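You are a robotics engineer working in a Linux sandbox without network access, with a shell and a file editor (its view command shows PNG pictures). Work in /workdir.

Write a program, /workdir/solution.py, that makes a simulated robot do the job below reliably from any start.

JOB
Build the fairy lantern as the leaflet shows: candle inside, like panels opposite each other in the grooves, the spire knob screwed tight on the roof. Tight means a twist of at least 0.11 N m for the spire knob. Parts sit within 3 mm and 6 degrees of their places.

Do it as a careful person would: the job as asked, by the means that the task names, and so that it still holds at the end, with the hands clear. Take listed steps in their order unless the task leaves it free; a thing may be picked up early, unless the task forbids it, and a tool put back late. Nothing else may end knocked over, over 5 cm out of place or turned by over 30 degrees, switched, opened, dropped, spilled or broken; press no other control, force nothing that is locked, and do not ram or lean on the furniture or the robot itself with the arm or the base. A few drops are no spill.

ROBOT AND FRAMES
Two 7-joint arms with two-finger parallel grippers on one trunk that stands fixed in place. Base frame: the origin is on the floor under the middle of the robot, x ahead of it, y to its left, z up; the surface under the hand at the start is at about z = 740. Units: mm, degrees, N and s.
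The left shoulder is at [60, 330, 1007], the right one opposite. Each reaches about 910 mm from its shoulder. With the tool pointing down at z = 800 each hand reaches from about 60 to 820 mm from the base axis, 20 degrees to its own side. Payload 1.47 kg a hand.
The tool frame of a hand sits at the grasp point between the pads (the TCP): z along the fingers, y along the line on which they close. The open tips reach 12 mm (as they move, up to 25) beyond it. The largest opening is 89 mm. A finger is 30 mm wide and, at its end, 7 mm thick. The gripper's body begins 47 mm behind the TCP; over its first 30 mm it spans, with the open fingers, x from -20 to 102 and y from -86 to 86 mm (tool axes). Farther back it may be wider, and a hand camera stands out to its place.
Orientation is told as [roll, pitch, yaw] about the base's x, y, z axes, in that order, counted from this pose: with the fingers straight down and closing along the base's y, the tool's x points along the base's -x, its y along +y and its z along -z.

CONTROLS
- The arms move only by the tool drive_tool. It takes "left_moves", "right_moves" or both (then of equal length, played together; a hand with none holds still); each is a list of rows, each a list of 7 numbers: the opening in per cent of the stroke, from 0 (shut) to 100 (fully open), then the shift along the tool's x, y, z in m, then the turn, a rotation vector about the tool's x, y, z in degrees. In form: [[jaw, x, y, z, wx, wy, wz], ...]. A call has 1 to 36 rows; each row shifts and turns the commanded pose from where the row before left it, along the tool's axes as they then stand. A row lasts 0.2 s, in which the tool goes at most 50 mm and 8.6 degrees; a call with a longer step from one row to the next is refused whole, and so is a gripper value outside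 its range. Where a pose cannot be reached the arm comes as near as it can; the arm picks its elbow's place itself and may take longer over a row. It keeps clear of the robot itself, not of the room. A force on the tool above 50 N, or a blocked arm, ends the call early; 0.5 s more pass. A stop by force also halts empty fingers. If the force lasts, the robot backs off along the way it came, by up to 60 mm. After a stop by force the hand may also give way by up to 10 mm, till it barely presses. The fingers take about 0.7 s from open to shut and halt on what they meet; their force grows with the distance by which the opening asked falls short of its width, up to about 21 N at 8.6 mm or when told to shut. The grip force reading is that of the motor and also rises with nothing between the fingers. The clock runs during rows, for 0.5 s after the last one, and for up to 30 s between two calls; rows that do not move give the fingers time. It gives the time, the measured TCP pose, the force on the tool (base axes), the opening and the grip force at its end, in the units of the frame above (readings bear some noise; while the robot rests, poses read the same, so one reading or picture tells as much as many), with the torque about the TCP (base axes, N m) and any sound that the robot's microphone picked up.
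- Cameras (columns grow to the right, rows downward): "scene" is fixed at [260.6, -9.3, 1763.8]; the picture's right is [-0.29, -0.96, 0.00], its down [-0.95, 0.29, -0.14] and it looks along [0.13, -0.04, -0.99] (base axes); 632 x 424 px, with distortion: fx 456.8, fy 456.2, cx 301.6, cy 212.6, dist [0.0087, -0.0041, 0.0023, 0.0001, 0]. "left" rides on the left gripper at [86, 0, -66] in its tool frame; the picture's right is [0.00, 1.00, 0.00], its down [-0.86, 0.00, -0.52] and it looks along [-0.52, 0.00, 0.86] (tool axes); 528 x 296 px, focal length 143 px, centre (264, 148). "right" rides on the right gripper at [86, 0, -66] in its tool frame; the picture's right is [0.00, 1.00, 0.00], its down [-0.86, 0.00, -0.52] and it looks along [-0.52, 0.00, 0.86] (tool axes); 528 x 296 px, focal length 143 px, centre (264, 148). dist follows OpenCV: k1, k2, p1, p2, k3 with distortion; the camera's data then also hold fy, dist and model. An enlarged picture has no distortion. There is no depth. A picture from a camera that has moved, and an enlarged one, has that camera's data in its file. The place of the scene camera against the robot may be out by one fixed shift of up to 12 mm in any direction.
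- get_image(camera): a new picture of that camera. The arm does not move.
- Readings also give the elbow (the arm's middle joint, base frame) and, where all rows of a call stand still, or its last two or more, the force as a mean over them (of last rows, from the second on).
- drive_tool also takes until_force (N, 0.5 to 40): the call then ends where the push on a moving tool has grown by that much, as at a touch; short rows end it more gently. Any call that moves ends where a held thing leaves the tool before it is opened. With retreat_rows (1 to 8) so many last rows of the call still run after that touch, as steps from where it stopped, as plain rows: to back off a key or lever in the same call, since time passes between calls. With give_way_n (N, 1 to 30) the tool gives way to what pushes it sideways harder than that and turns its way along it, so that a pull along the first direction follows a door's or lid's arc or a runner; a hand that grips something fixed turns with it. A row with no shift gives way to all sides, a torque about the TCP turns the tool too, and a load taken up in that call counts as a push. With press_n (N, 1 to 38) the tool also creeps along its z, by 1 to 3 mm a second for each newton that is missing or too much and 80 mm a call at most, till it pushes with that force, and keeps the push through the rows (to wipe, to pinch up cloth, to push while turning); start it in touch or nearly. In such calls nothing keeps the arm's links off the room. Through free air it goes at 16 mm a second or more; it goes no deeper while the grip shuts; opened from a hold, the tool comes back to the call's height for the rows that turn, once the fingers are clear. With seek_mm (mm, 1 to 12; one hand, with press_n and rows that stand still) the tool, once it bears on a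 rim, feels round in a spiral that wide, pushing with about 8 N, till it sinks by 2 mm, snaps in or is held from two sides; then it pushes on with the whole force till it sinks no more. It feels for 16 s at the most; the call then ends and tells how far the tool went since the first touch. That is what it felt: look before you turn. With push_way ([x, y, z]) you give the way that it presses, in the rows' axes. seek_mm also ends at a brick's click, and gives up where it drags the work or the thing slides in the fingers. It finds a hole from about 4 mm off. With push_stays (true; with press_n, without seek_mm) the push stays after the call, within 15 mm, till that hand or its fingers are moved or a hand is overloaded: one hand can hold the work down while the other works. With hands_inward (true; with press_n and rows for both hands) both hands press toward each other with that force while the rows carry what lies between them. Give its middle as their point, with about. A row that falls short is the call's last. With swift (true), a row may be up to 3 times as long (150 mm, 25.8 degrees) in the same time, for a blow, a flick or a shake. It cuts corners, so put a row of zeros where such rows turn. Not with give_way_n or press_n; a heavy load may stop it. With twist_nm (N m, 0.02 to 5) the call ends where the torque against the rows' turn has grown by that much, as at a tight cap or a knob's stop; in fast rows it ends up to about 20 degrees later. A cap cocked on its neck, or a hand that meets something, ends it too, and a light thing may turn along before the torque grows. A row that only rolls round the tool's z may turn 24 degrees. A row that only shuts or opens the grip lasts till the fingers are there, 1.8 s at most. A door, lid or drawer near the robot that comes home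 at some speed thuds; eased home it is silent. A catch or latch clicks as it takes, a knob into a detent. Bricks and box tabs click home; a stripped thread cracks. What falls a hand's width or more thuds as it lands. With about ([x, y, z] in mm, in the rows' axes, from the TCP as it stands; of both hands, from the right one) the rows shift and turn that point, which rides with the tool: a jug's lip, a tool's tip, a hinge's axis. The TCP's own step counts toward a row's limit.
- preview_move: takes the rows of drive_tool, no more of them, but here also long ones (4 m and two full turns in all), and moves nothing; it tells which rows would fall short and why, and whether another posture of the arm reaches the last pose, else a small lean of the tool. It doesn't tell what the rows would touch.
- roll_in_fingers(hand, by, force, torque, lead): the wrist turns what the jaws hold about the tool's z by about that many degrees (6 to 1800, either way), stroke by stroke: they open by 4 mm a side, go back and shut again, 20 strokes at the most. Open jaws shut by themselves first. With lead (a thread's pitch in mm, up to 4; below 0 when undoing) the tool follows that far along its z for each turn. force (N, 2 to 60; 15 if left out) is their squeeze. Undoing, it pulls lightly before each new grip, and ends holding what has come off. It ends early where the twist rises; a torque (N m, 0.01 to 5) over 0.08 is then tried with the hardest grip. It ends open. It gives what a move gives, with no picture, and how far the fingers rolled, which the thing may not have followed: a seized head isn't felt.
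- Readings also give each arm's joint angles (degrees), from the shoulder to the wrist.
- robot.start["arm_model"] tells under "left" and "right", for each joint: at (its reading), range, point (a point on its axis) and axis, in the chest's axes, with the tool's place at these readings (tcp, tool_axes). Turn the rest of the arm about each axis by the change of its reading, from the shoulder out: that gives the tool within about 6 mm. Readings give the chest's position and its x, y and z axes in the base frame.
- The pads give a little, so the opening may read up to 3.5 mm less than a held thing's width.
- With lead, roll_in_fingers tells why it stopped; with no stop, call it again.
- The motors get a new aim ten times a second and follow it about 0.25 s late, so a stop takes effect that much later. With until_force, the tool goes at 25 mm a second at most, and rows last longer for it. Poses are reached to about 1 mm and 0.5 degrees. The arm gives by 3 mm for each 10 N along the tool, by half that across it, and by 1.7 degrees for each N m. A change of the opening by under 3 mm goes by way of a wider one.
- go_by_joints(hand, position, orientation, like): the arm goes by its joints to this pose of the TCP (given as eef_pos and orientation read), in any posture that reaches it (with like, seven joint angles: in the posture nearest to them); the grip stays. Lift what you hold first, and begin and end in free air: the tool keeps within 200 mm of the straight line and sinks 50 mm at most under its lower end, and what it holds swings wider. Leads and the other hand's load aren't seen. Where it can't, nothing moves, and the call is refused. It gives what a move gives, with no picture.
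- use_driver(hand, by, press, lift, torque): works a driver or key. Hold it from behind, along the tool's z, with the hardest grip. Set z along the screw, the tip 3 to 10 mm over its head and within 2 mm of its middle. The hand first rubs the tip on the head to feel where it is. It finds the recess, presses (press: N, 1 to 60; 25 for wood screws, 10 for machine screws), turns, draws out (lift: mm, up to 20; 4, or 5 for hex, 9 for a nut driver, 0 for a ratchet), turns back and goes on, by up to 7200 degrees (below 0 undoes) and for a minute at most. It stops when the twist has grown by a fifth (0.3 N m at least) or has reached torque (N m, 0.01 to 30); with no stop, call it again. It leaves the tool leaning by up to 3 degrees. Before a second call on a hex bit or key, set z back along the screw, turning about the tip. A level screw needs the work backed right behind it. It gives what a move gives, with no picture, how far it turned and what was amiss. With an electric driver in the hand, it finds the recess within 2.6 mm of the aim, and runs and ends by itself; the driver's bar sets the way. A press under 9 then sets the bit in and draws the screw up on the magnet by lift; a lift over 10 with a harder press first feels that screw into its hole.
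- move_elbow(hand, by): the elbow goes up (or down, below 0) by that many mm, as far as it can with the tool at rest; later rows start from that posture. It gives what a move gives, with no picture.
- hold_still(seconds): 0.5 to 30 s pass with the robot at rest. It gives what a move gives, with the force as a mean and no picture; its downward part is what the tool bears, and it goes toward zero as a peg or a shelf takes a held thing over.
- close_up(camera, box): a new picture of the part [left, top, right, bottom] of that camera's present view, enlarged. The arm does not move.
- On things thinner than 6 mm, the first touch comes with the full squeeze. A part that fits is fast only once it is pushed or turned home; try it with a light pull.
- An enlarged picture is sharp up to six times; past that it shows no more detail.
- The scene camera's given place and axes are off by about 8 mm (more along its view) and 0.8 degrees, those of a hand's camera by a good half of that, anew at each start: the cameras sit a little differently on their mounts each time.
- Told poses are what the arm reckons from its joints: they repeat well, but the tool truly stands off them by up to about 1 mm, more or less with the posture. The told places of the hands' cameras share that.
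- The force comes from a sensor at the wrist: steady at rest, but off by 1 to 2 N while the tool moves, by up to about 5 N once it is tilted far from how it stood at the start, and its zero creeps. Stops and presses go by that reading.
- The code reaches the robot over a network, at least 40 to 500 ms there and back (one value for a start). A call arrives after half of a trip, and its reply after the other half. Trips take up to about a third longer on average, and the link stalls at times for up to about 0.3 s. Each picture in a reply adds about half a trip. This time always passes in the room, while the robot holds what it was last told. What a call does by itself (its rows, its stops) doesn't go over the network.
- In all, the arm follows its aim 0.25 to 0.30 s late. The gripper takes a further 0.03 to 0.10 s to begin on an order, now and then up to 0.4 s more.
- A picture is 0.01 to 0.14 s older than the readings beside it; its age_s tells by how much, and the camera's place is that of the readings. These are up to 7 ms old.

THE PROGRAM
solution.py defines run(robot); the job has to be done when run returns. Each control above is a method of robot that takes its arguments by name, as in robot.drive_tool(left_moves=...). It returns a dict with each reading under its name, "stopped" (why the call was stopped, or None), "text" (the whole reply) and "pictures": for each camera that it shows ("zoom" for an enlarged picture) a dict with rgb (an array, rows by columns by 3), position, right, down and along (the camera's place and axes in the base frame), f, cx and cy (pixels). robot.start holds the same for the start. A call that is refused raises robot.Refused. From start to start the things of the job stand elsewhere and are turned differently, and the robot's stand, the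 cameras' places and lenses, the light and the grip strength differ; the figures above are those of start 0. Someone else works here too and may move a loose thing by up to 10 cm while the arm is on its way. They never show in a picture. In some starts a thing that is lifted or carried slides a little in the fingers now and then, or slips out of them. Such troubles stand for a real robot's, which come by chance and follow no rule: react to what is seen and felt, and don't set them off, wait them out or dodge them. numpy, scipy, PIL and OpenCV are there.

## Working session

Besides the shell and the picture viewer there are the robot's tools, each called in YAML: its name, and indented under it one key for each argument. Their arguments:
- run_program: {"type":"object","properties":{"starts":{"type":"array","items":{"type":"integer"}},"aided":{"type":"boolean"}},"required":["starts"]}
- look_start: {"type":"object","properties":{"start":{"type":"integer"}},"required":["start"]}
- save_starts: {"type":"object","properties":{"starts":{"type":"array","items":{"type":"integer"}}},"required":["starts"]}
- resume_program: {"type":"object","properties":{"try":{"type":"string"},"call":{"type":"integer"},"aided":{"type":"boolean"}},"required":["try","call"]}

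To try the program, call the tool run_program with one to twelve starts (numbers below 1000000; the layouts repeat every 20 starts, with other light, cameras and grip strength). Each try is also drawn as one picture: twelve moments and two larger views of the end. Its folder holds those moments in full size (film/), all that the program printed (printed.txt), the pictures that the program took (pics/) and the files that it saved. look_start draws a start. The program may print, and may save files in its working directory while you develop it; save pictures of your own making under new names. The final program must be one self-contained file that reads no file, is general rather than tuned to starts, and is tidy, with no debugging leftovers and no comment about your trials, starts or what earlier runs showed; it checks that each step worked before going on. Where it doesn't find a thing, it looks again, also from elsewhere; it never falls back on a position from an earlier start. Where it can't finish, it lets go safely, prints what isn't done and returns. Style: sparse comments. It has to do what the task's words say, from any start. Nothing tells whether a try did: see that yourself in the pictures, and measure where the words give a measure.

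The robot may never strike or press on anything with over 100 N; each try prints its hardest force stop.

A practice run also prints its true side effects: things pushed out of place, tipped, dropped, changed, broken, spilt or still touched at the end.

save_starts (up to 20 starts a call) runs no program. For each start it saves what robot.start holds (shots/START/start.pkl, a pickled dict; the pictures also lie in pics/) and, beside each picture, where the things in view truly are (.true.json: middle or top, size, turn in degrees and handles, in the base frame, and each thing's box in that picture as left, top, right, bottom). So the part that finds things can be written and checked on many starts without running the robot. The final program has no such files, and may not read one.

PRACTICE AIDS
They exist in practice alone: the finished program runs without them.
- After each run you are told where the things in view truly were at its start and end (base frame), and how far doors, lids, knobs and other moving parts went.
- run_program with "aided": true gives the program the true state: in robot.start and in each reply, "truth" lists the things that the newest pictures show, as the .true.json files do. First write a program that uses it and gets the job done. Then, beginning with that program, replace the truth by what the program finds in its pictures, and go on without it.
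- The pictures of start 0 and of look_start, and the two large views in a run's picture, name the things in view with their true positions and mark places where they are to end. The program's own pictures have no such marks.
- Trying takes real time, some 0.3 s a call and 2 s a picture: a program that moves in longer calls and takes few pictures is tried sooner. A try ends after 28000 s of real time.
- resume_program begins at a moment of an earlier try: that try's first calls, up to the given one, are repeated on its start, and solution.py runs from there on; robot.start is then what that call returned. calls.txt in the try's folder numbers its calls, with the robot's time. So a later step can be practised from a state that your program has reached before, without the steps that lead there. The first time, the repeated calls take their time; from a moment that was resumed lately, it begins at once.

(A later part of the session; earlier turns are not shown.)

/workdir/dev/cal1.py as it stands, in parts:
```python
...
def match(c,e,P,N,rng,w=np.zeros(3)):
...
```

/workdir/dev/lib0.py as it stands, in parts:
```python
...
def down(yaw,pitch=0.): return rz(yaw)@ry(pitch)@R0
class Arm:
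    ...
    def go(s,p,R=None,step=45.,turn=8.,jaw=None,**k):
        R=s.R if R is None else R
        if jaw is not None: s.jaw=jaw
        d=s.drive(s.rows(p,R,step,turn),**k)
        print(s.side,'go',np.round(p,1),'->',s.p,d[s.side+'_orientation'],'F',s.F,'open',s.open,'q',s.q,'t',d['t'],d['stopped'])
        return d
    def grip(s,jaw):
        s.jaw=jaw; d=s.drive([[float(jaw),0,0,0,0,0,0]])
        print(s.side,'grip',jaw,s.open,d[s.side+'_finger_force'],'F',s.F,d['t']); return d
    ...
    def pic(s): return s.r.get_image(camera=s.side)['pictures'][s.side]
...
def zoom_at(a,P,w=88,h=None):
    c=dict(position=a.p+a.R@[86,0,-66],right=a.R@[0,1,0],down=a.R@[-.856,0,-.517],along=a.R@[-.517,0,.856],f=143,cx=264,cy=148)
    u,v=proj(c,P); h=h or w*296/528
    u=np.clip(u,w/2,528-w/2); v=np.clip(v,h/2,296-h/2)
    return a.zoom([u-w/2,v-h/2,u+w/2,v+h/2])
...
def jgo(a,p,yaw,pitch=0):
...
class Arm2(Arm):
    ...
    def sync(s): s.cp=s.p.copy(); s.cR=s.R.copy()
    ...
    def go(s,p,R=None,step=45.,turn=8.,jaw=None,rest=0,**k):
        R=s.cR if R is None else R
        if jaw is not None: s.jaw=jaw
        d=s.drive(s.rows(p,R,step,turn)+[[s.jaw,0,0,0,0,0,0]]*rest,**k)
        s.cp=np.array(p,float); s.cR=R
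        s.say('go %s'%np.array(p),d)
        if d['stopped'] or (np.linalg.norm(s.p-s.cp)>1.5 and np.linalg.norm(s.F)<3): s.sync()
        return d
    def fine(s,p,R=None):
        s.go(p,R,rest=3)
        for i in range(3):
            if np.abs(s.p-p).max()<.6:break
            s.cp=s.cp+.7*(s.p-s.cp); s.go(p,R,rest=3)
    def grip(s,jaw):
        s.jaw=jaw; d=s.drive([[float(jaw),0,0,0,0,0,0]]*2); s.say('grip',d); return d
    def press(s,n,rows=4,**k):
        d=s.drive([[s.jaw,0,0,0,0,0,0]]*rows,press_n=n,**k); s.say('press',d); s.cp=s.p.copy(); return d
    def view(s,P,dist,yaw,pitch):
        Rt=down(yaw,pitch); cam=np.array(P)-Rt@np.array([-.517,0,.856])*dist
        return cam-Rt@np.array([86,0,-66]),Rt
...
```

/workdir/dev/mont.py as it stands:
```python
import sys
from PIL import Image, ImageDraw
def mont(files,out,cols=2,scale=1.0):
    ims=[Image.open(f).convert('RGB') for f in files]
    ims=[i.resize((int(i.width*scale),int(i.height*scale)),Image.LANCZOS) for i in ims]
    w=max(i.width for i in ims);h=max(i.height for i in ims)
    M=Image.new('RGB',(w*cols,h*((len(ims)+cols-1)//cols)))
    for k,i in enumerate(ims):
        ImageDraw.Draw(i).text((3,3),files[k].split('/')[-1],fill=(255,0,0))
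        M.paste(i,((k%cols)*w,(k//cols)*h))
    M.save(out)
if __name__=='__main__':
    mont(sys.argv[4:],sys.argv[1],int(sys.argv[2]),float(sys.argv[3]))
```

```bash
cd /workdir/runs/004_start0; grep -E '^(r |l |   T)' printed.txt | cut -c1-250; cd pics; ls *.png; python3 /workdir/dev/mont.py /workdir/pics/a.png 4 0.9 $(ls *.png | tail -n +4)
```

```text
r go [ 290 -199  860] p [ 290.3 -199.7  859.8] o [0.2, -0.1, -89.8] F [-0.2 -0.3 -0.3] M [0.04, -0.02, -0.01] w 88.8 0.0 t 5.5 None []
r go [ 290 -199  785] p [ 290.4 -199.8  785.2] o [0.2, -0.1, -89.8] F [ 0.   0.  -0.1] M [0.0, -0.02, -0.01] w 88.8 0.0 t 7.2 None []
r go [ 290 -199  785] p [ 290.6 -198.6  785.1] o [0.2, -0.1, -89.8] F [-0.1 -0.1 -0.1] M [0.02, -0.03, 0.0] w 88.8 0.0 t 8.6 None []
r go [ 290 -199  785] p [ 289.4 -199.5  785.2] o [0.2, -0.1, -89.8] F [ 0.   0.  -0.1] M [0.01, -0.02, -0.01] w 88.8 0.0 t 10.0 None []
r go [ 290 -199  785] p [ 290.7 -198.8  785.1] o [0.2, -0.1, -89.8] F [-0.2 -0.2 -0.1] M [0.03, -0.03, -0.01] w 88.8 0.1 t 11.4 None []
r grip p [ 290.7 -198.8  785.1] o [0.2, -0.1, -89.8] F [-0.1  0.   0.1] M [0.01, -0.02, -0.01] w 0.0 16.8 t 12.9 None []
r go [ 290 -199  880] p [ 289.8 -199.   880.7] o [0.4, 0.1, -89.8] F [ 0.1  0.1 -0.1] M [0.0, 0.01, -0.01] w 0.0 17.6 t 14.3 None []
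r go [ 400 -100 1000] p [ 399.3  -98.9 1000.3] o [0.1, -0.1, -89.8] F [-0.1 -0.2 -0.1] M [0.04, -0.04, 0.0] w 0.0 17.1 t 15.8 None []
l go [ 400  150 1050] p [ 399.8  149.3 1049.3] o [-0.4, -0.1, 179.8] F [-0.3  0.   0.2] M [0.02, -0.04, 0.0] w 88.8 0.0 t 19.2 None []
l go [ 400  150 1050] p [ 399.7  149.5 1049.6] o [-0.2, 0.3, -90.1] F [0.1 0.1 0. ] M [-0.02, 0.01, 0.0] w 88.8 0.0 t 22.2 None []
l go [ 400.     56.02 1040.14] p [ 399.5   55.3 1039.8] o [-0.1, -54.9, -90.0] F [-0.2  0.  -0.8] M [-0.11, -0.01, 0.0] w 88.8 0.2 t 24.2 None []
l go [ 400  300 1050] p [ 400.2  300.  1050.3] o [0.1, -0.3, -90.1] F [-0.2 -0.3 -0.1] M [0.03, -0.02, -0.01] w 88.8 0.1 t 26.5 None []
r go [446.2 -15.1 830. ] p [445.7 -13.7 831. ] o [0.1, -0.1, -89.8] F [0.2 0.  0.3] M [0.02, 0.01, -0.01] w 0.0 17.3 t 28.1 None []
r go [446.2 -15.1 812. ] p [445.5 -15.6 811.1] o [0.2, -0.1, -89.8] F [ 0.1 -0.1  0. ] M [0.02, 0.0, -0.01] w 0.0 17.0 t 29.4 None []
r go [446.2 -15.1 812. ] p [446.1 -15.  811.7] o [0.2, 0.0, -89.8] F [ 0.   0.  -0.1] M [0.0, 0.0, 0.0] w 0.0 17.1 t 30.8 None []
r go [446.2 -15.1 790. ] p [446.5 -15.1 790. ] o [0.2, -0.1, -89.8] F [ 0.  -0.2  0.1] M [0.03, 0.0, 0.0] w 0.0 17.6 t 33.7 None []
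r press p [446.7 -14.7 789.1] o [0.2, 0.0, -89.8] F [-5.  -4.5 12.6] M [-0.04, 0.11, 0.0] w 0.0 14.9 t 35.1 None []
r grip p [447.6 -14.6 791.1] o [0.2, 0.0, -89.8] F [-0.1 -0.9  3.5] M [-0.03, -0.04, -0.01] w 54.7 0.1 t 37.1 None []
r go [446.2 -15.1 880. ] p [445.6 -15.9 875.2] o [0.1, 0.0, -89.8] F [ 0.2 -0.1 -0.4] M [0.02, 0.02, -0.01] w 53.6 0.0 t 38.3 None []
   T electric candle [345.0, -279.0, 777.0] -62.0 0 [751.0, 804.0]
r go [ 400 -300 1000] p [ 400.8 -300.7  999.2] o [0.1, 0.1, -89.8] F [-0.4  0.1 -0.4] M [-0.02, -0.06, 0.0] w 88.8 0.1 t 40.6 None []
l go [ 400  250 1000] p [399.7 250.8 999.9] o [-0.3, -0.2, 179.7] F [-0.2 -0.1  0.1] M [0.01, -0.01, -0.01] w 88.8 0.0 t 43.6 None []
l go [330 145 950] p [329.3 145.4 949.2] o [-0.1, -0.4, 89.8] F [0.  0.  0.1] M [0.0, 0.01, -0.01] w 40.0 0.0 t 46.6 None []
l go [330.  144.5 860. ] p [329.4 145.2 859. ] o [-0.1, -0.3, 89.9] F [ 0.  -0.3  0.1] M [0.04, 0.02, 0.0] w 40.0 0.1 t 48.4 None []
l go [330.  144.5 860. ] p [330.  144.7 859.9] o [-0.1, -0.3, 90.0] F [-0.2 -0.1 -0.1] M [0.02, -0.04, 0.0] w 40.0 0.0 t 49.8 None []
l grip p [329.9 144.7 859.9] o [-0.1, -0.3, 89.9] F [-0.2 -0.2  0.1] M [0.03, -0.01, 0.0] w 17.9 21.1 t 51.5 None []
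l go [330.  144.5 890. ] p [330.  144.5 890. ] o [-0.1, -0.3, 90.0] F [-0.1 -0.3 -0.3] M [0.04, 0.0, 0.0] w 17.9 21.0 t 53.1 None []
l go [ 330.   144.5 1000. ] p [329.6 143.9 999.7] o [-0.1, -0.3, 89.9] F [ 0.  -0.2 -0.2] M [0.02, 0.01, -0.01] w 17.9 20.9 t 54.3 None []
l go [ 400   60 1050] p [ 399.6   58.8 1050.1] o [-0.1, -0.3, 90.0] F [ 0.2 -0.2  0.1] M [0.03, 0.04, 0.0] w 17.9 20.4 t 55.5 None []
r go [ 400 -250 1050] p [ 400.8 -250.5 1049.5] o [0.2, 0.0, -179.8] F [ 0.  -0.3  0.1] M [0.03, 0.0, 0.0] w 88.8 0.2 t 58.7 None []
r go [ 400 -250 1050] p [ 401.  -250.  1049.4] o [0.0, -0.1, 90.1] F [-0.2  0.4  0. ] M [-0.05, -0.03, 0.0] w 88.8 0.1 t 61.7 None []
r go [ 400.    -66.09 1018.11] p [ 400.9  -67.  1017.7] o [0.5, -54.9, 89.8] F [-0.5  0.   0.3] M [-0.03, -0.04, -0.06] w 88.8 0.1 t 63.7 None []
r go [ 400 -300 1050] p [ 400.9 -299.9 1049.8] o [-0.1, -0.2, 90.1] F [-0.1  0.3 -0.1] M [-0.05, -0.03, 0.0] w 88.8 0.1 t 66.2 None []
l go [487.3 -58.  920. ] p [486.8 -58.  920. ] o [-0.1, -0.3, 90.0] F [-0.2 -0.2 -0.2] M [0.03, -0.02, -0.01] w 17.9 21.1 t 68.5 None []
l go [487.3 -58.  885. ] p [486.7 -58.  883.9] o [-0.1, -0.3, 90.0] F [-0.1 -0.1 -0.1] M [0.02, 0.0, 0.0] w 17.9 20.7 t 70.7 None []
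l go [487.3 -58.  885. ] p [487.7 -58.1 885.1] o [-0.1, -0.3, 90.0] F [-0.2 -0.1 -0.2] M [0.0, -0.02, -0.01] w 17.9 20.4 t 72.0 None []
l go [487.3 -58.  860. ] p [487.4 -58.9 876.7] o [-0.1, -0.3, 90.0] F [-0.2 -0.4  0.1] M [0.02, 0.05, -0.01] w 17.9 20.8 t 74.4 stopped in row 8 (left hand): the force on the tool changed by as much as was asked; the commanded pose now lies on the ro
l press p [487.3 -58.3 867.2] o [0.0, -0.3, 90.0] F [-0.2 -0.9 -0.7] M [-0.05, 0.03, -0.01] w 17.9 20.6 t 75.8 None []
l press p [487.4 -60.9 857. ] o [-0.2, 0.1, 89.9] F [-3.   0.3 11.6] M [0.03, 0.22, -0.01] w 17.9 20.7 t 77.2 None []
l go [487.4 -60.9 865. ] p [487.2 -60.3 856.6] o [-0.1, 0.2, 89.9] F [-0.6 -0.9  0.5] M [-0.09, 0.05, 0.0] w 17.9 20.8 t 78.2 stopped in row 2 (left hand): the force on the tool changed by as much as was asked; the commanded pose now lies on the row'
l press p [487.6 -60.2 854. ] o [0.0, 0.1, 89.8] F [-3.   0.  11.9] M [0.0, 0.13, 0.0] w 17.9 20.7 t 79.6 None []
l grip p [487.5 -60.  854. ] o [0.0, 0.1, 89.8] F [-0.1  0.2  0. ] M [-0.02, -0.01, -0.01] w 39.6 0.1 t 81.2 None []
l go [487.3 -58.  950. ] p [487.2 -56.3 941.8] o [0.1, -0.3, 89.9] F [-0.2  0.  -0.2] M [0.0, -0.02, -0.01] w 39.6 0.1 t 82.4 None []
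   T grooved post [487.0, -59.0, 821.0] -90.0 0 [761.0, 881.0]
   T grooved post [400.0, 145.0, 813.0] -90.0 0 [753.0, 873.0]
   T grooved post [470.0, 145.0, 813.0] -90.0 0 [753.0, 873.0]
   T grooved post [540.0, 145.0, 813.0] -90.0 0 [753.0, 873.0]
   T lantern base [444.0, -16.0, 761.0] -90.0 0 [751.0, 771.0]
000_left.png
000_right.png
000_scene.png
005_zoom.png
012_right.png
015_right.png
016_zoom.png
021_left.png
023_zoom.png
029_zoom.png
035_right.png
043_left.png
049_left.png
050_zoom.png
055_right.png
057_zoom.png
058_zoom.png
059_zoom.png
065_zoom.png
066_left.png
076_left.png
```

View /workdir/pics/a.png

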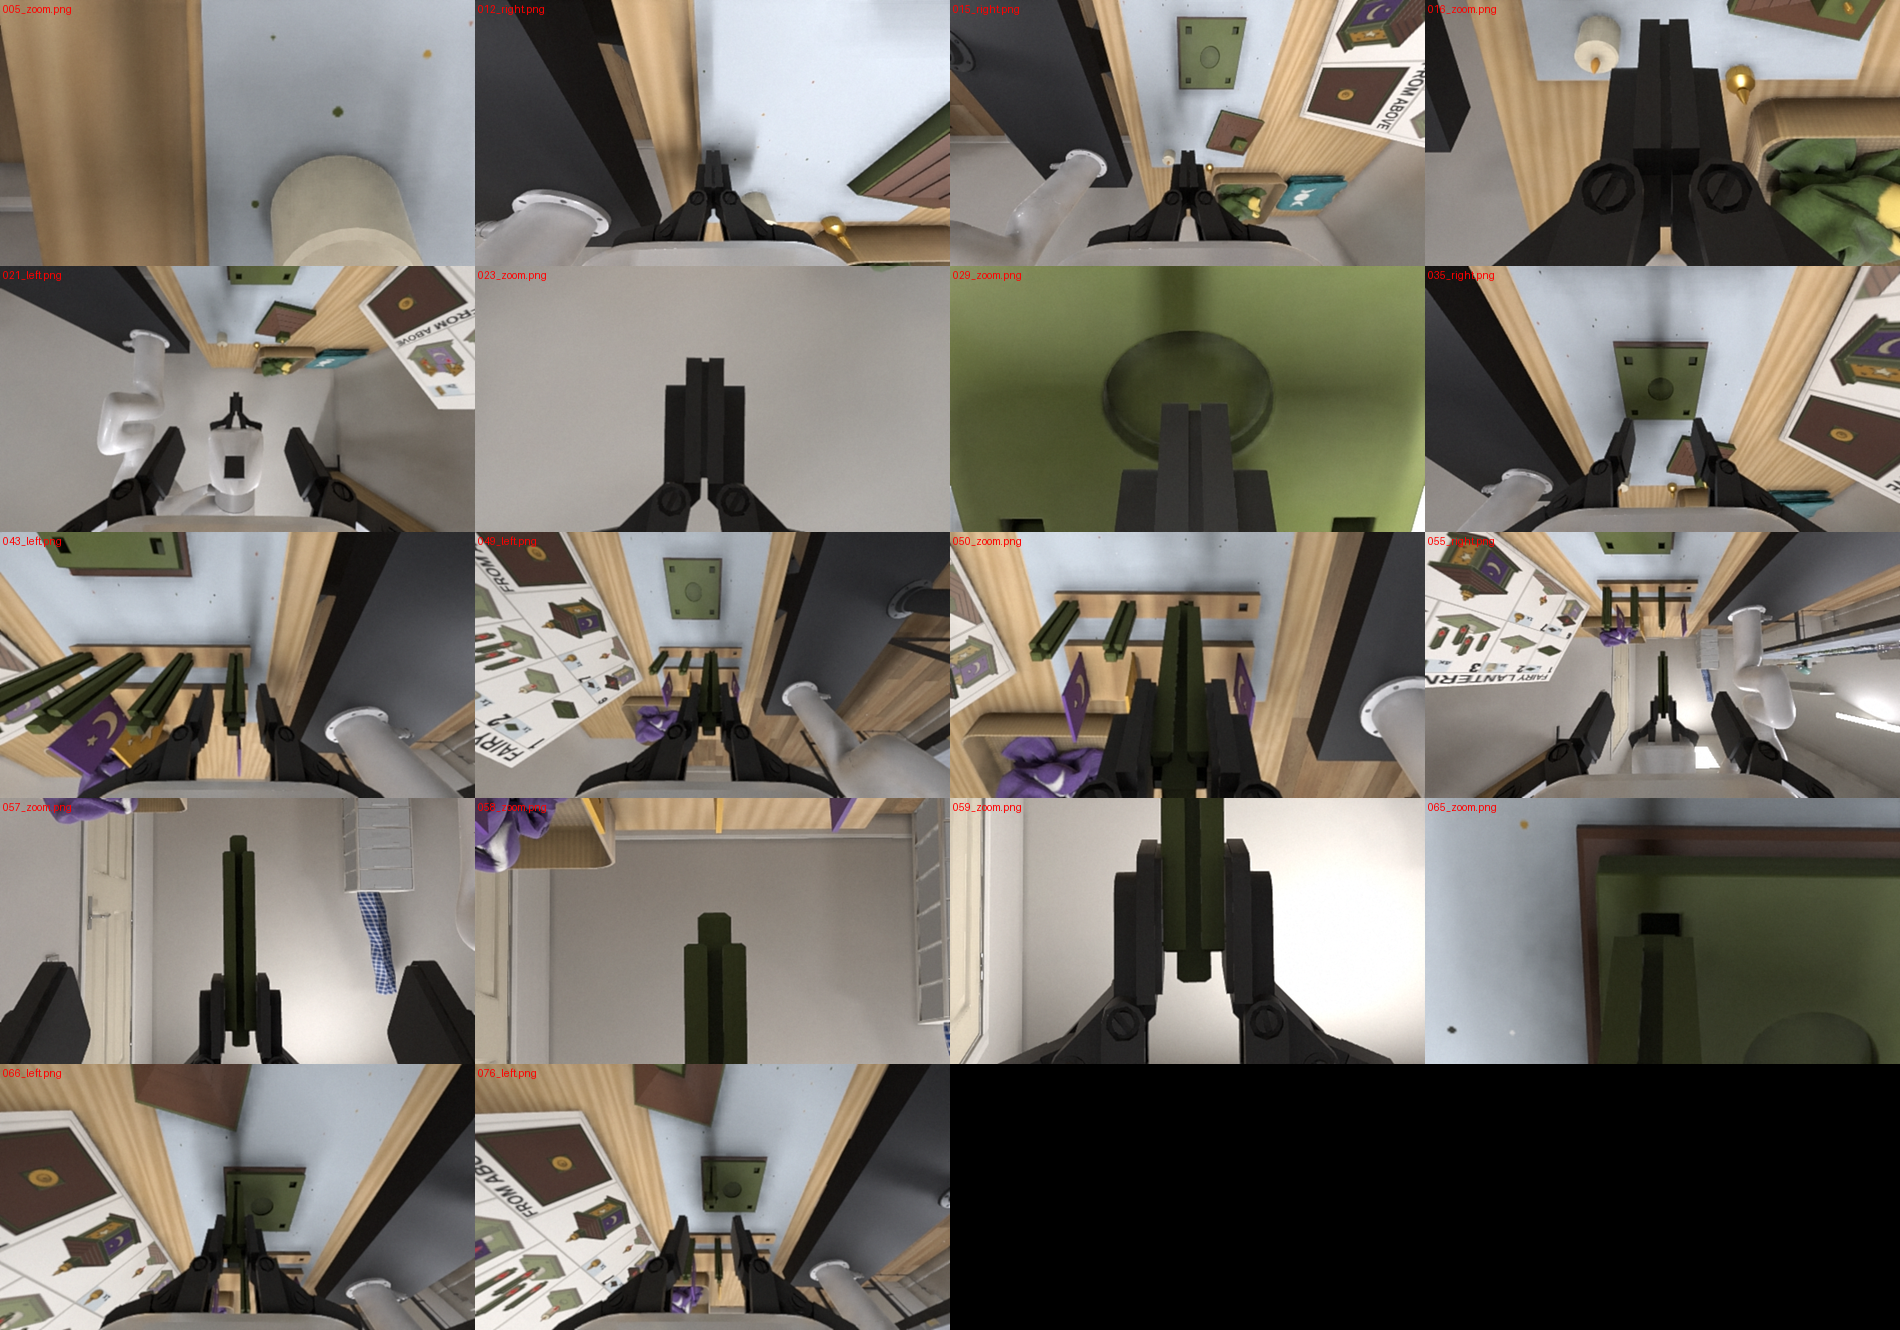

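```bash
cd /workdir; cat dev/lib0.py > solution.py; cat >> solution.py <<'E'
def get(robot,cam,name,near=None):
    d=robot.get_image(camera=cam)
    T=[t for t in d['truth'] if name in t['name']]
    if near is not None: T.sort(key=lambda t:np.linalg.norm(np.array(t['centre'][:2])-near[:2]))
    print('   T',T[0]); return T[0]
def run(robot):
    L=Arm2(robot,'left'); R=Arm2(robot,'right')
    jgo(L,[380,400,1050],90); L.sync()
    jgo(R,[380,-200,1000],-90); R.sync()
    oR=np.array([1.2,-.1,-1.1]); oL=np.array([-.2,-.5,.3]); B=np.array([445,-15,771.])
    BR=B+oR; BL=B+oL
    def inspect(P,ws,tilt=False):
        L.go([400,250,1050],down(180)); L.go([400,250,1050],down(270))
        L.go(*L.view(P,230,270,-58))
        for w in ws: zoom_at(L,P,w)
        if tilt:
            p,Rr=R.cp.copy(),R.cR.copy()
            R.go(p+[0,-60,0],down(-90,-70)); zoom_at(L,R.cp+R.cR@[0,0,tilt],ws[-1]); zoom_at(L,R.cp+R.cR@[0,0,tilt],ws[0]);R.go(p,Rr)
        L.go([400,300,1050],down(270)); L.go([400,300,1050],down(180)); L.go([400,300,1050],down(90))
    R.go([290,-199,880],down(-90)); t=get(robot,'right','candle'); c=np.array(t['centre'])+oR
    R.go([c[0],c[1],880]); R.fine([c[0],c[1],786]); R.grip(0); R.pic()
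    R.go([c[0],c[1],880]); R.go([400,-100,1000]); zoom_at(R,R.p+[0,0,-15],150)
    inspect([400,-100,990],[88],15)
    R.go([BR[0],BR[1],830]); R.fine([BR[0],BR[1],812]); zoom_at(R,BR,130)
    R.go([BR[0],BR[1],790],step=2,until_force=4)
    R.press(6)
    R.grip(60); R.go([BR[0],BR[1],880]); get(robot,'right','candle')
    R.go([400,-300,1000],jaw=100)
    for x,(sx,sy) in zip((330,400,470,540),((1,-1),(-1,-1),(1,1),(-1,1))):
        L.go([x,145,960],down(90),jaw=45)
        L.fine([x,144.5,862]); L.grip(0)
        L.go([x,144.5,890],step=6); L.go([x,144.5,1010])
        S=BL+[42.5*sx,42.5*sy,0]
        L.go([S[0],S[1],1010]);L.go([S[0],S[1],900]); L.fine([S[0],S[1],885])
        L.go([S[0],S[1],866],step=1,until_force=6)
        L.go([S[0],S[1],866],step=1,until_force=6)
        if x==330:
            L.press(8); L.go(L.cp+[0,0,2],rest=2);L.go(L.cp+[0,0,2],rest=2);L.go(L.cp+[0,0,2],rest=2);L.go([S[0],S[1],866],step=1,until_force=8)
        L.grip(45); L.go([S[0],S[1],960]); get(robot,'left','post',S)
    L.go([BL[0],BL[1]+86,930]); zoom_at(L,B+[0,0,100],200,200)
    L.go([400,200,1000])
    for x,(sx,sy,yaw) in zip((327,537,397,467),((-1,0,90),(1,0,90),(0,-1,0),(0,1,0))):
        L.go([x,247,960],down(90),jaw=30); zoom_at(L,[x,247,830],130)
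        L.fine([x,246.5,855]); L.grip(0)
        L.go([x,246.5,890],step=6); L.go([x,246.5,1010])
        if x in(327,397):
            L.go([400,80,1050]); zoom_at(L,L.p+[0,0,-50],150)
            R.go([400,-250,1050],down(-180)); R.go([400,-250,1050],down(-270))
            R.go(*R.view([400,80,1000],230,-270,-58)); zoom_at(R,[400,80,1000],150); zoom_at(R,[400,80,960],88)
            L.go([400,80,1050],down(180)); zoom_at(R,[400,80,1000],150); zoom_at(R,[400,80,960],88);  L.go([400,80,1050],down(90))
            R.go([400,-300,1050],down(-270)); R.go([400,-300,1050],down(-180)); R.go([400,-300,1050],down(-90))
        S=BL+[42.5*sx,42.5*sy,0]
        L.go([S[0],S[1],1010],down(yaw)); L.fine([S[0],S[1],988]); zoom_at(L,[S[0],S[1],880],130)
        L.go([S[0],S[1],940],step=1.5,until_force=4)
        L.go([S[0],S[1],866],step=4,until_force=4)
        L.go([S[0],S[1],866],step=4,until_force=4)
        L.grip(25); L.go([S[0],S[1],1000]); get(robot,'left','panel',S)
    L.go([BL[0],BL[1]+86,930],down(90)); zoom_at(L,B+[0,0,100],200,200)
    L.go([400,300,1050])
    R.go([531,-205,930],down(-105)); t=get(robot,'right','roof'); c=np.array(t['centre'])+oR; yaw=(t['yaw']+135)%90-135
    R.go([c[0],c[1],900],down(yaw)); R.fine([c[0],c[1],820]); R.pic(); R.grip(0); 
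    R.go([c[0],c[1],1000]); R.go([400,-100,1020],down(-90)); R.pic()
    inspect([400,-100,990],[200,110],60)
    R.go([BR[0],BR[1],1020]); R.fine([BR[0],BR[1],960]); R.pic()
    R.go([BR[0],BR[1],925],step=1,until_force=5)
    R.go([BR[0],BR[1],925],step=1,until_force=5)
    R.grip(60); R.go([BR[0],BR[1],1020]); get(robot,'right','roof')
    R.go([475,-333,1020],down(-180),jaw=60); R.go([475,-333,900]);t=get(robot,'right','knob'); c=np.array(t['centre'])+oR
    R.go([c[0],c[1],880]); R.fine([c[0],c[1],778]); R.grip(0); R.pic()
    R.go([c[0],c[1],1000]); R.go([400,-100,1020],down(-90)); zoom_at(R,R.p+[0,0,-10],88)
    inspect([400,-100,1010],[88],15)
E
```

```text
(no output)
```

run_program:
  starts: [0]
  aided: true

```text
start 0: the program ran to its end; ended at 417 s after 256 calls; force stops 1, the hardest at 50 N; side effects: fl finial is still touched; picture: runs/005_start0/film.png
truly, at the start (base frame, mm): electric candle middle [289.0, -199.0, 777.0], turned -52.0 degrees; grooved post middle [330.0, 145.0, 813.0], turned -90.0 degrees; grooved post middle [400.0, 145.0, 813.0], turned -90.0 degrees; grooved post middle [470.0, 145.0, 813.0], turned -90.0 degrees; grooved post middle [540.0, 145.0, 813.0], turned -90.0 degrees; moon panel middle [327.0, 247.0, 803.0], turned -90.0 degrees; star panel middle [397.0, 247.0, 803.0], turned -90.0 degrees; moon panel middle [537.0, 247.0, 803.0], turned -90.0 degrees; star panel middle [467.0, 247.0, 803.0], turned -90.0 degrees; lantern roof middle [531.0, -205.0, 785.0], turned 75.0 degrees; spire knob middle [475.0, -333.0, 770.0], turned -38.0 degrees; lantern base middle [445.0, -15.0, 761.0], turned -90.0 degrees; lantern project board middle [435.0, -15.0, 754.0], turned -90.0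 degrees; lantern leaflet middle [774.0, 68.0, 873.0], turned -82.0 degrees; purple t-shirt middle [625.0, 494.0, 775.0], its own corners (two of the hem, then the upper outer ends) [[668.0, 494.0, 745.0], [625.0, 510.0, 745.0], [576.0, 574.0, 745.0], [635.0, 388.0, 747.0]], the middle of its top edge [574.0, 470.0, 745.0], 20% lying open
truly, at the end (base frame, mm): electric candle middle [446.0, -15.0, 791.0], turned -53.0 degrees; grooved post middle [495.0, -58.0, 822.0], turned -90.0 degrees; grooved post middle [395.0, -58.0, 822.0], turned -90.0 degrees; grooved post middle [497.0, 28.0, 822.0], turned -90.0 degrees; grooved post middle [393.0, 28.0, 822.0], turned -90.0 degrees; moon panel middle [394.0, -16.0, 820.0], turned -89.0 degrees; star panel middle [445.0, -59.0, 820.0], turned -180.0 degrees; moon panel middle [496.0, -15.0, 820.0], turned -91.0 degrees; star panel middle [445.0, 26.0, 833.0], turned -180.0 degrees; lantern roof middle [445.0, -16.0, 916.0], turned 90.0 degrees; spire knob middle [400.0, -103.0, 1012.0], turned 52.0 degrees; lantern base middle [445.0, -15.0, 761.0], turned -90.0 degrees; lantern project board middle [435.0, -15.0, 754.0], turned -90.0 degrees; purple t-shirt middle [625.0, 494.0, 775.0], its own corners (two of the hem, then the upper outer ends) [[668.0, 494.0, 745.0], [625.0, 510.0, 745.0], [576.0, 574.0, 745.0], [635.0, 388.0, 747.0]], the middle of its top edge [574.0, 470.0, 745.0], 20% lying open; shirt basket middle [620.0, 490.0, 765.0], turned -90.0 degrees; lantern leaflet middle [774.0, 68.0, 873.0], turned -82.0 degrees
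-0.3] M [0.03, -0.04, 0.01] w 53.6 0.1 t 385.5 None []
   T {'name': 'spire knob', 'centre': [475.0, -333.0, 770.0], 'size': [27.0, 27.0, 38.0], 'yaw': -38.0, 'tilt': 0, 'foot_top_z': [751.0, 789.0]}
r go [ 476.2 -333.1  880. ] p [ 476.7 -333.2  880.7] o [0.2, 0.0, 179.9] F [ 0.2 -0.2  0.2] M [0.03, 0.04, 0.01] w 53.6 0.0 t 386.4 None []
r go [ 476.2 -333.1  778. ] p [ 476.4 -333.8  779.2] o [0.2, 0.1, 179.9] F [ 0.1 -0.3  0.3] M [0.04, 0.03, 0.0] w 53.6 0.0 t 388.2 None []
r go [ 476.2 -333.1  778. ] p [ 476.6 -332.9  778. ] o [0.2, 0.1, 179.9] F [ 0.2 -0.3  0.1] M [0.03, 0.04, 0.0] w 53.6 0.0 t 389.6 None []
r grip p [ 476.5 -332.8  778. ] o [0.2, 0.1, 179.9] F [0. 0. 0.] M [0.03, 0.04, 0.0] w 26.9 20.6 t 391.0 None []
r go [ 476.2 -333.1 1000. ] p [ 475.6 -332.4  999.4] o [0.2, 0.0, 179.9] F [ 0.1 -0.5 -1.2] M [0.08, 0.02, 0.0] w 26.9 21.4 t 392.7 None []
r go [ 400 -100 1020] p [ 399.6  -99.5 1019.1] o [0.0, -0.3, -89.9] F [ 0.3 -0.1 -0.3] M [0.01, 0.05, 0.01] w 26.9 20.9 t 395.7 None []
l go [ 400  250 1050] p [ 400.8  249.5 1049.7] o [0.0, 0.3, -179.8] F [-0.1 -0.2  0. ] M [0.04, 0.0, -0.01] w 22.1 0.1 t 398.9 None []
l go [ 400  250 1050] p [ 400.7  249.5 1049.6] o [0.3, 0.0, -89.9] F [-0.2 -0.2  0.3] M [0.01, -0.01, 0.01] w 22.1 0.2 t 401.9 None []
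l go [ 400.     28.43 1051.45] p [ 401.4   29.  1051.1] o [0.1, -57.9, -90.1] F [ 0.   0.3 -1.1] M [-0.14, -0.01, 0.01] w 22.1 0.0 t 404.1 None []
r go [ 400. -160. 1020.] p [ 403.8 -133.5 1037.5] o [2.7, -39.4, -91.0] F [ 1.6  0.1 -2.7] M [-0.09, 0.17, -0.14] w 26.9 21.6 t 406.3 stopped in row 8 (right hand): the force on the tool passed its limit at 50 N (the readings are from after the stop) (hand on the other arm); the commanded pose is now the measured one [('stops so far', '1, the hardest at 50 N')]
r go [ 400. -100. 1020.] p [ 399.4 -101.7 1020.2] o [0.1, -0.2, -90.0] F [-0.1 -0.2 -0.6] M [0.02, 0.0, 0.0] w 26.9 21.1 t 408.2 None [('stops so far', '1, the hardest at 50 N')]
l go [ 400  300 1050] p [ 395.   302.1 1043.8] o [-1.3, 1.5, -89.9] F [ 0.3 -0.5  0.1] M [0.06, 0.05, -0.01] w 22.1 0.0 t 410.3 None [('stops so far', '1, the hardest at 50 N')]
l go [ 400  300 1050] p [ 400.1  299.8 1049.6] o [-0.3, -0.2, -179.6] F [ 0.   0.  -0.1] M [0.01, 0.01, -0.01] w 22.1 0.0 t 413.5 None [('stops so far', '1, the hardest at 50 N')]
l go [ 400  300 1050] p [ 400.2  299.5 1048.8] o [0.1, -0.4, 89.9] F [-0.1 -0.1  0.1] M [0.01, 0.0, 0.01] w 22.1 0.0 t 416.5 None [('stops so far', '1, the hardest at 50 N')]
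```

```bash
cd /workdir/runs/005_start0; python3 - <<'E'
import re
for l in open('printed.txt'):
    l=l.strip()
    m=re.match(r'(\w) (go|press|grip) (\[[^\]]*\])? ?p (\[[^\]]*\]) o (\[[^\]]*\]) F (\[[^\]]*\]) M \S+ \S+ \S+ w (\S+) (\S+) t (\S+) (.{0,20})',l)
    if m:
        F=[float(v) for v in m[6][1:-1].split()]
        if max(map(abs,F))>1.5 or m[10][:4]!='None' or m[2]!='go': print(m[1],m[2],' '.join((m[3] or '').split()),' '.join(m[4].split()),'F',F,'w',m[7],m[9],m[10][:17])
    elif l.startswith('T'): print(re.sub(r"'size': \[[^\]]*\]|'\w+':",'',l))
E
cd pics; ls *zoom.png | tr '\n' ' '; python3 /workdir/dev/mont.py /workdir/pics/a.png 4 0.9 $(ls *zoom.png)
```

```text
T { 'electric candle',  [289.0, -199.0, 777.0], ,  -52.0,  0,  [751.0, 804.0]}
r grip  [ 289.9 -199.7 786.1] F [0.0, -0.2, 0.3] w 36.3 9.5 None []
r go [446.2 -15.1 790. ] [446. -15.2 800.2] F [-0.1, -0.2, 0.4] w 36.3 41.3 stopped in row 8 
r press  [446. -15.2 800.1] F [-2.4, -2.2, 6.5] w 36.3 42.7 None []
r grip  [446. -15.2 800.1] F [0.2, -0.3, 0.1] w 53.6 44.3 None []
T { 'electric candle',  [446.0, -14.0, 791.0], ,  -53.0,  0,  [765.0, 818.0]}
l grip  [329.3 144.4 862.4] F [-0.1, -0.1, 0.1] w 18.4 56.5 None []
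l go [487.3 -58. 866. ] [488.3 -58.3 870.5] F [-0.1, 0.0, 0.4] w 18.4 71.2 stopped in row 19
l go [487.3 -58. 866. ] [488. -58.2 870.5] F [0.6, -0.4, 0.2] w 18.4 73.1 stopped in row 5 
l press  [488.2 -58.5 870.5] F [-1.0, 0.8, 7.8] w 17.9 74.5 None []
l go [488.2 -58.5 872.5] [488. -58.3 870.5] F [0.1, -0.2, 4.8] w 17.9 75.7 None []
l go [488.2 -58.5 874.5] [488.2 -58.6 870.5] F [-0.1, 0.0, 2.7] w 17.9 76.9 None []
l go [487.3 -58. 866. ] [488. -58.1 870.4] F [0.1, -0.3, 0.5] w 17.9 80.4 stopped in row 7 
l grip  [488. -58.1 870.4] F [-0.3, -0.2, -0.1] w 39.6 81.6 None []
T { 'grooved post',  [488.0, -57.0, 821.0], ,  -90.0,  0,  [761.0, 881.0]}
l grip  [400.4 144.1 861.7] F [0.1, 0.1, 0.1] w 17.9 91.8 None []
l go [402.3 -58. 866. ] [402.5 -58.8 869.6] F [-0.2, 0.2, 0.5] w 17.9 105.0 stopped in row 19
l go [402.3 -58. 866. ] [402.6 -58.6 869.6] F [-0.5, -0.1, 0.6] w 17.9 106.7 stopped in row 4 
l grip  [402.6 -58.6 869.6] F [-0.3, 0.0, 0.0] w 39.6 108.1 None []
T { 'grooved post',  [402.0, -58.0, 821.0], ,  -90.0,  0,  [761.0, 881.0]}
l grip  [469.7 144.4 862.3] F [-0.2, -0.1, 0.1] w 17.9 114.4 None []
l go [487.3 27. 866. ] [488. 27.4 870.4] F [-0.1, 0.3, 0.7] w 17.9 127.5 stopped in row 19
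l go [487.3 27. 866. ] [488. 27.3 870.4] F [0.3, 0.1, 0.2] w 17.9 129.0 stopped in row 5 
l grip  [487.2 27.4 870.5] F [-0.2, -0.1, 0.0] w 39.6 130.2 None []
T { 'grooved post',  [488.0, 28.0, 821.0], ,  -90.0,  0,  [761.0, 881.0]}
l grip  [540.2 144.5 861.8] F [-0.1, 0.0, 0.1] w 17.9 139.2 None []
l go [402.3 27. 866. ] [402.7 26.7 869.8] F [-0.1, -0.2, -0.1] w 17.9 151.7 stopped in row 19
l go [402.3 27. 866. ] [402.6 26.9 869.8] F [-0.2, 0.1, 0.0] w 17.9 153.3 stopped in row 4 
l grip  [402.7 26.8 869.8] F [-0.3, 0.0, 0.2] w 39.6 154.6 None []
T { 'grooved post',  [402.0, 28.0, 821.0], ,  -90.0,  0,  [761.0, 881.0]}
l grip  [327.8 246.6 855.9] F [2.1, -0.3, 0.6] w 3.2 162.8 None []
l go [402.3 -15.5 866. ] [402.6 -16.1 872.3] F [-0.5, 0.2, 0.7] w 3.2 209.1 stopped in row 19
l go [402.3 -15.5 866. ] [402.7 -16.1 872.3] F [-0.2, 0.2, 0.6] w 3.2 210.1 stopped in row 2 
l grip  [402.7 -16.1 872.3] F [-0.1, -0.2, 0.2] w 22.1 211.3 None []
T { 'moon panel',  [402.0, -16.0, 820.0], ,  -90.0,  0,  [771.0, 870.0]}
l grip  [537.9 246.9 855. ] F [2.1, -0.1, 0.1] w 3.2 220.8 None []
l go [487.3 -15.5 866. ] [487.4 -14.9 872.2] F [-0.1, -0.1, 0.9] w 3.2 238.5 stopped in row 19
l go [487.3 -15.5 866. ] [487.5 -14.9 872.2] F [-0.2, 0.2, 0.7] w 3.2 239.6 stopped in row 2 
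l grip  [487.5 -14.9 872.2] F [-0.1, 0.0, 0.2] w 22.1 240.8 None []
T { 'moon panel',  [487.0, -15.0, 820.0], ,  -90.0,  0,  [771.0, 870.0]}
l grip  [397.8 246.9 855.4] F [2.1, 0.0, 0.2] w 3.2 247.5 None []
l go [444.8 -58. 866. ] [445.4 -58.3 872.5] F [0.1, 0.0, 0.6] w 3.2 296.5 stopped in row 19
l go [444.8 -58. 866. ] [445.2 -58.5 872.5] F [0.0, -0.3, -0.1] w 3.2 297.6 stopped in row 2 
l grip  [445.3 -58.2 872.4] F [0.1, 0.0, 0.2] w 22.1 298.8 None []
T { 'star panel',  [445.0, -59.0, 820.0], ,  -180.0,  0,  [771.0, 870.0]}
l grip  [467.5 246.7 855.7] F [2.4, 0.3, 0.8] w 3.2 309.0 None []
l go [444.8 27. 866. ] [444.9 26.9 890.7] F [0.0, -0.5, -0.8] w 3.2 328.4 stopped in row 15
l go [444.8 27. 866. ] [444.8 26.6 889.3] F [0.0, -1.0, -1.0] w 3.2 329.6 stopped in row 3 
l grip  [444.2 26.9 889.7] F [0.1, -0.3, 0.1] w 22.1 330.8 None []
T { 'star panel',  [445.0, 26.0, 838.0], ,  180.0,  0,  [788.0, 887.0]}
T { 'lantern roof',  [531.0, -205.0, 785.0], ,  75.0,  0,  [751.0, 819.0]}
r grip  [ 532.4 -205.4 820.3] F [-0.8, -0.5, 0.8] w 29.9 345.8 None []
r go [ 400. -160. 1020.] [ 400.5 -146.3 1020.6] F [0.2, -0.1, -1.8] w 29.9 359.6 None []
r go [ 400. -100. 1020.] [ 399.7 -100.6 1019.3] F [0.1, -0.1, -1.7] w 29.9 361.8 None []
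r go [446.2 -15.1 960. ] [446.5 -15.6 959.5] F [0.0, -0.2, -1.6] w 29.9 374.4 None []
r go [446.2 -15.1 925. ] [446.4 -15.6 952.5] F [0.4, -0.2, -0.9] w 29.9 377.3 stopped in row 11
r go [446.2 -15.1 925. ] [446.3 -15.7 951.8] F [0.0, -0.2, -0.7] w 29.9 379.0 stopped in row 6 
r grip  [446.4 -15.8 951.8] F [0.2, -0.2, 0.1] w 53.6 380.2 None []
T { 'lantern roof',  [446.0, -16.0, 916.0], ,  90.0,  1,  [881.0, 951.0]}
T { 'spire knob',  [475.0, -333.0, 770.0], ,  -38.0,  0,  [751.0, 789.0]}
r grip  [ 476.5 -332.8 778. ] F [0.0, 0.0, 0.0] w 26.9 391.0 None []
r go [ 400. -160. 1020.] [ 403.8 -133.5 1037.5] F [1.6, 0.1, -2.7] w 26.9 406.3 stopped in row 8 
013_zoom.png 018_zoom.png 020_zoom.png 021_zoom.png 033_zoom.png 126_zoom.png 129_zoom.png 136_zoom.png 141_zoom.png 142_zoom.png 144_zoom.png 145_zoom.png 156_zoom.png 165_zoom.png 174_zoom.png 183_zoom.png 190_zoom.png 194_zoom.png 195_zoom.png 198_zoom.png 199_zoom.png 210_zoom.png 219_zoom.png 230_zoom.png 239_zoom.png 256_zoom.png 257_zoom.png 259_zoom.png 260_zoom.png 285_zoom.png 289_zoom.png 291_zoom.png 292_zoom.png 
```

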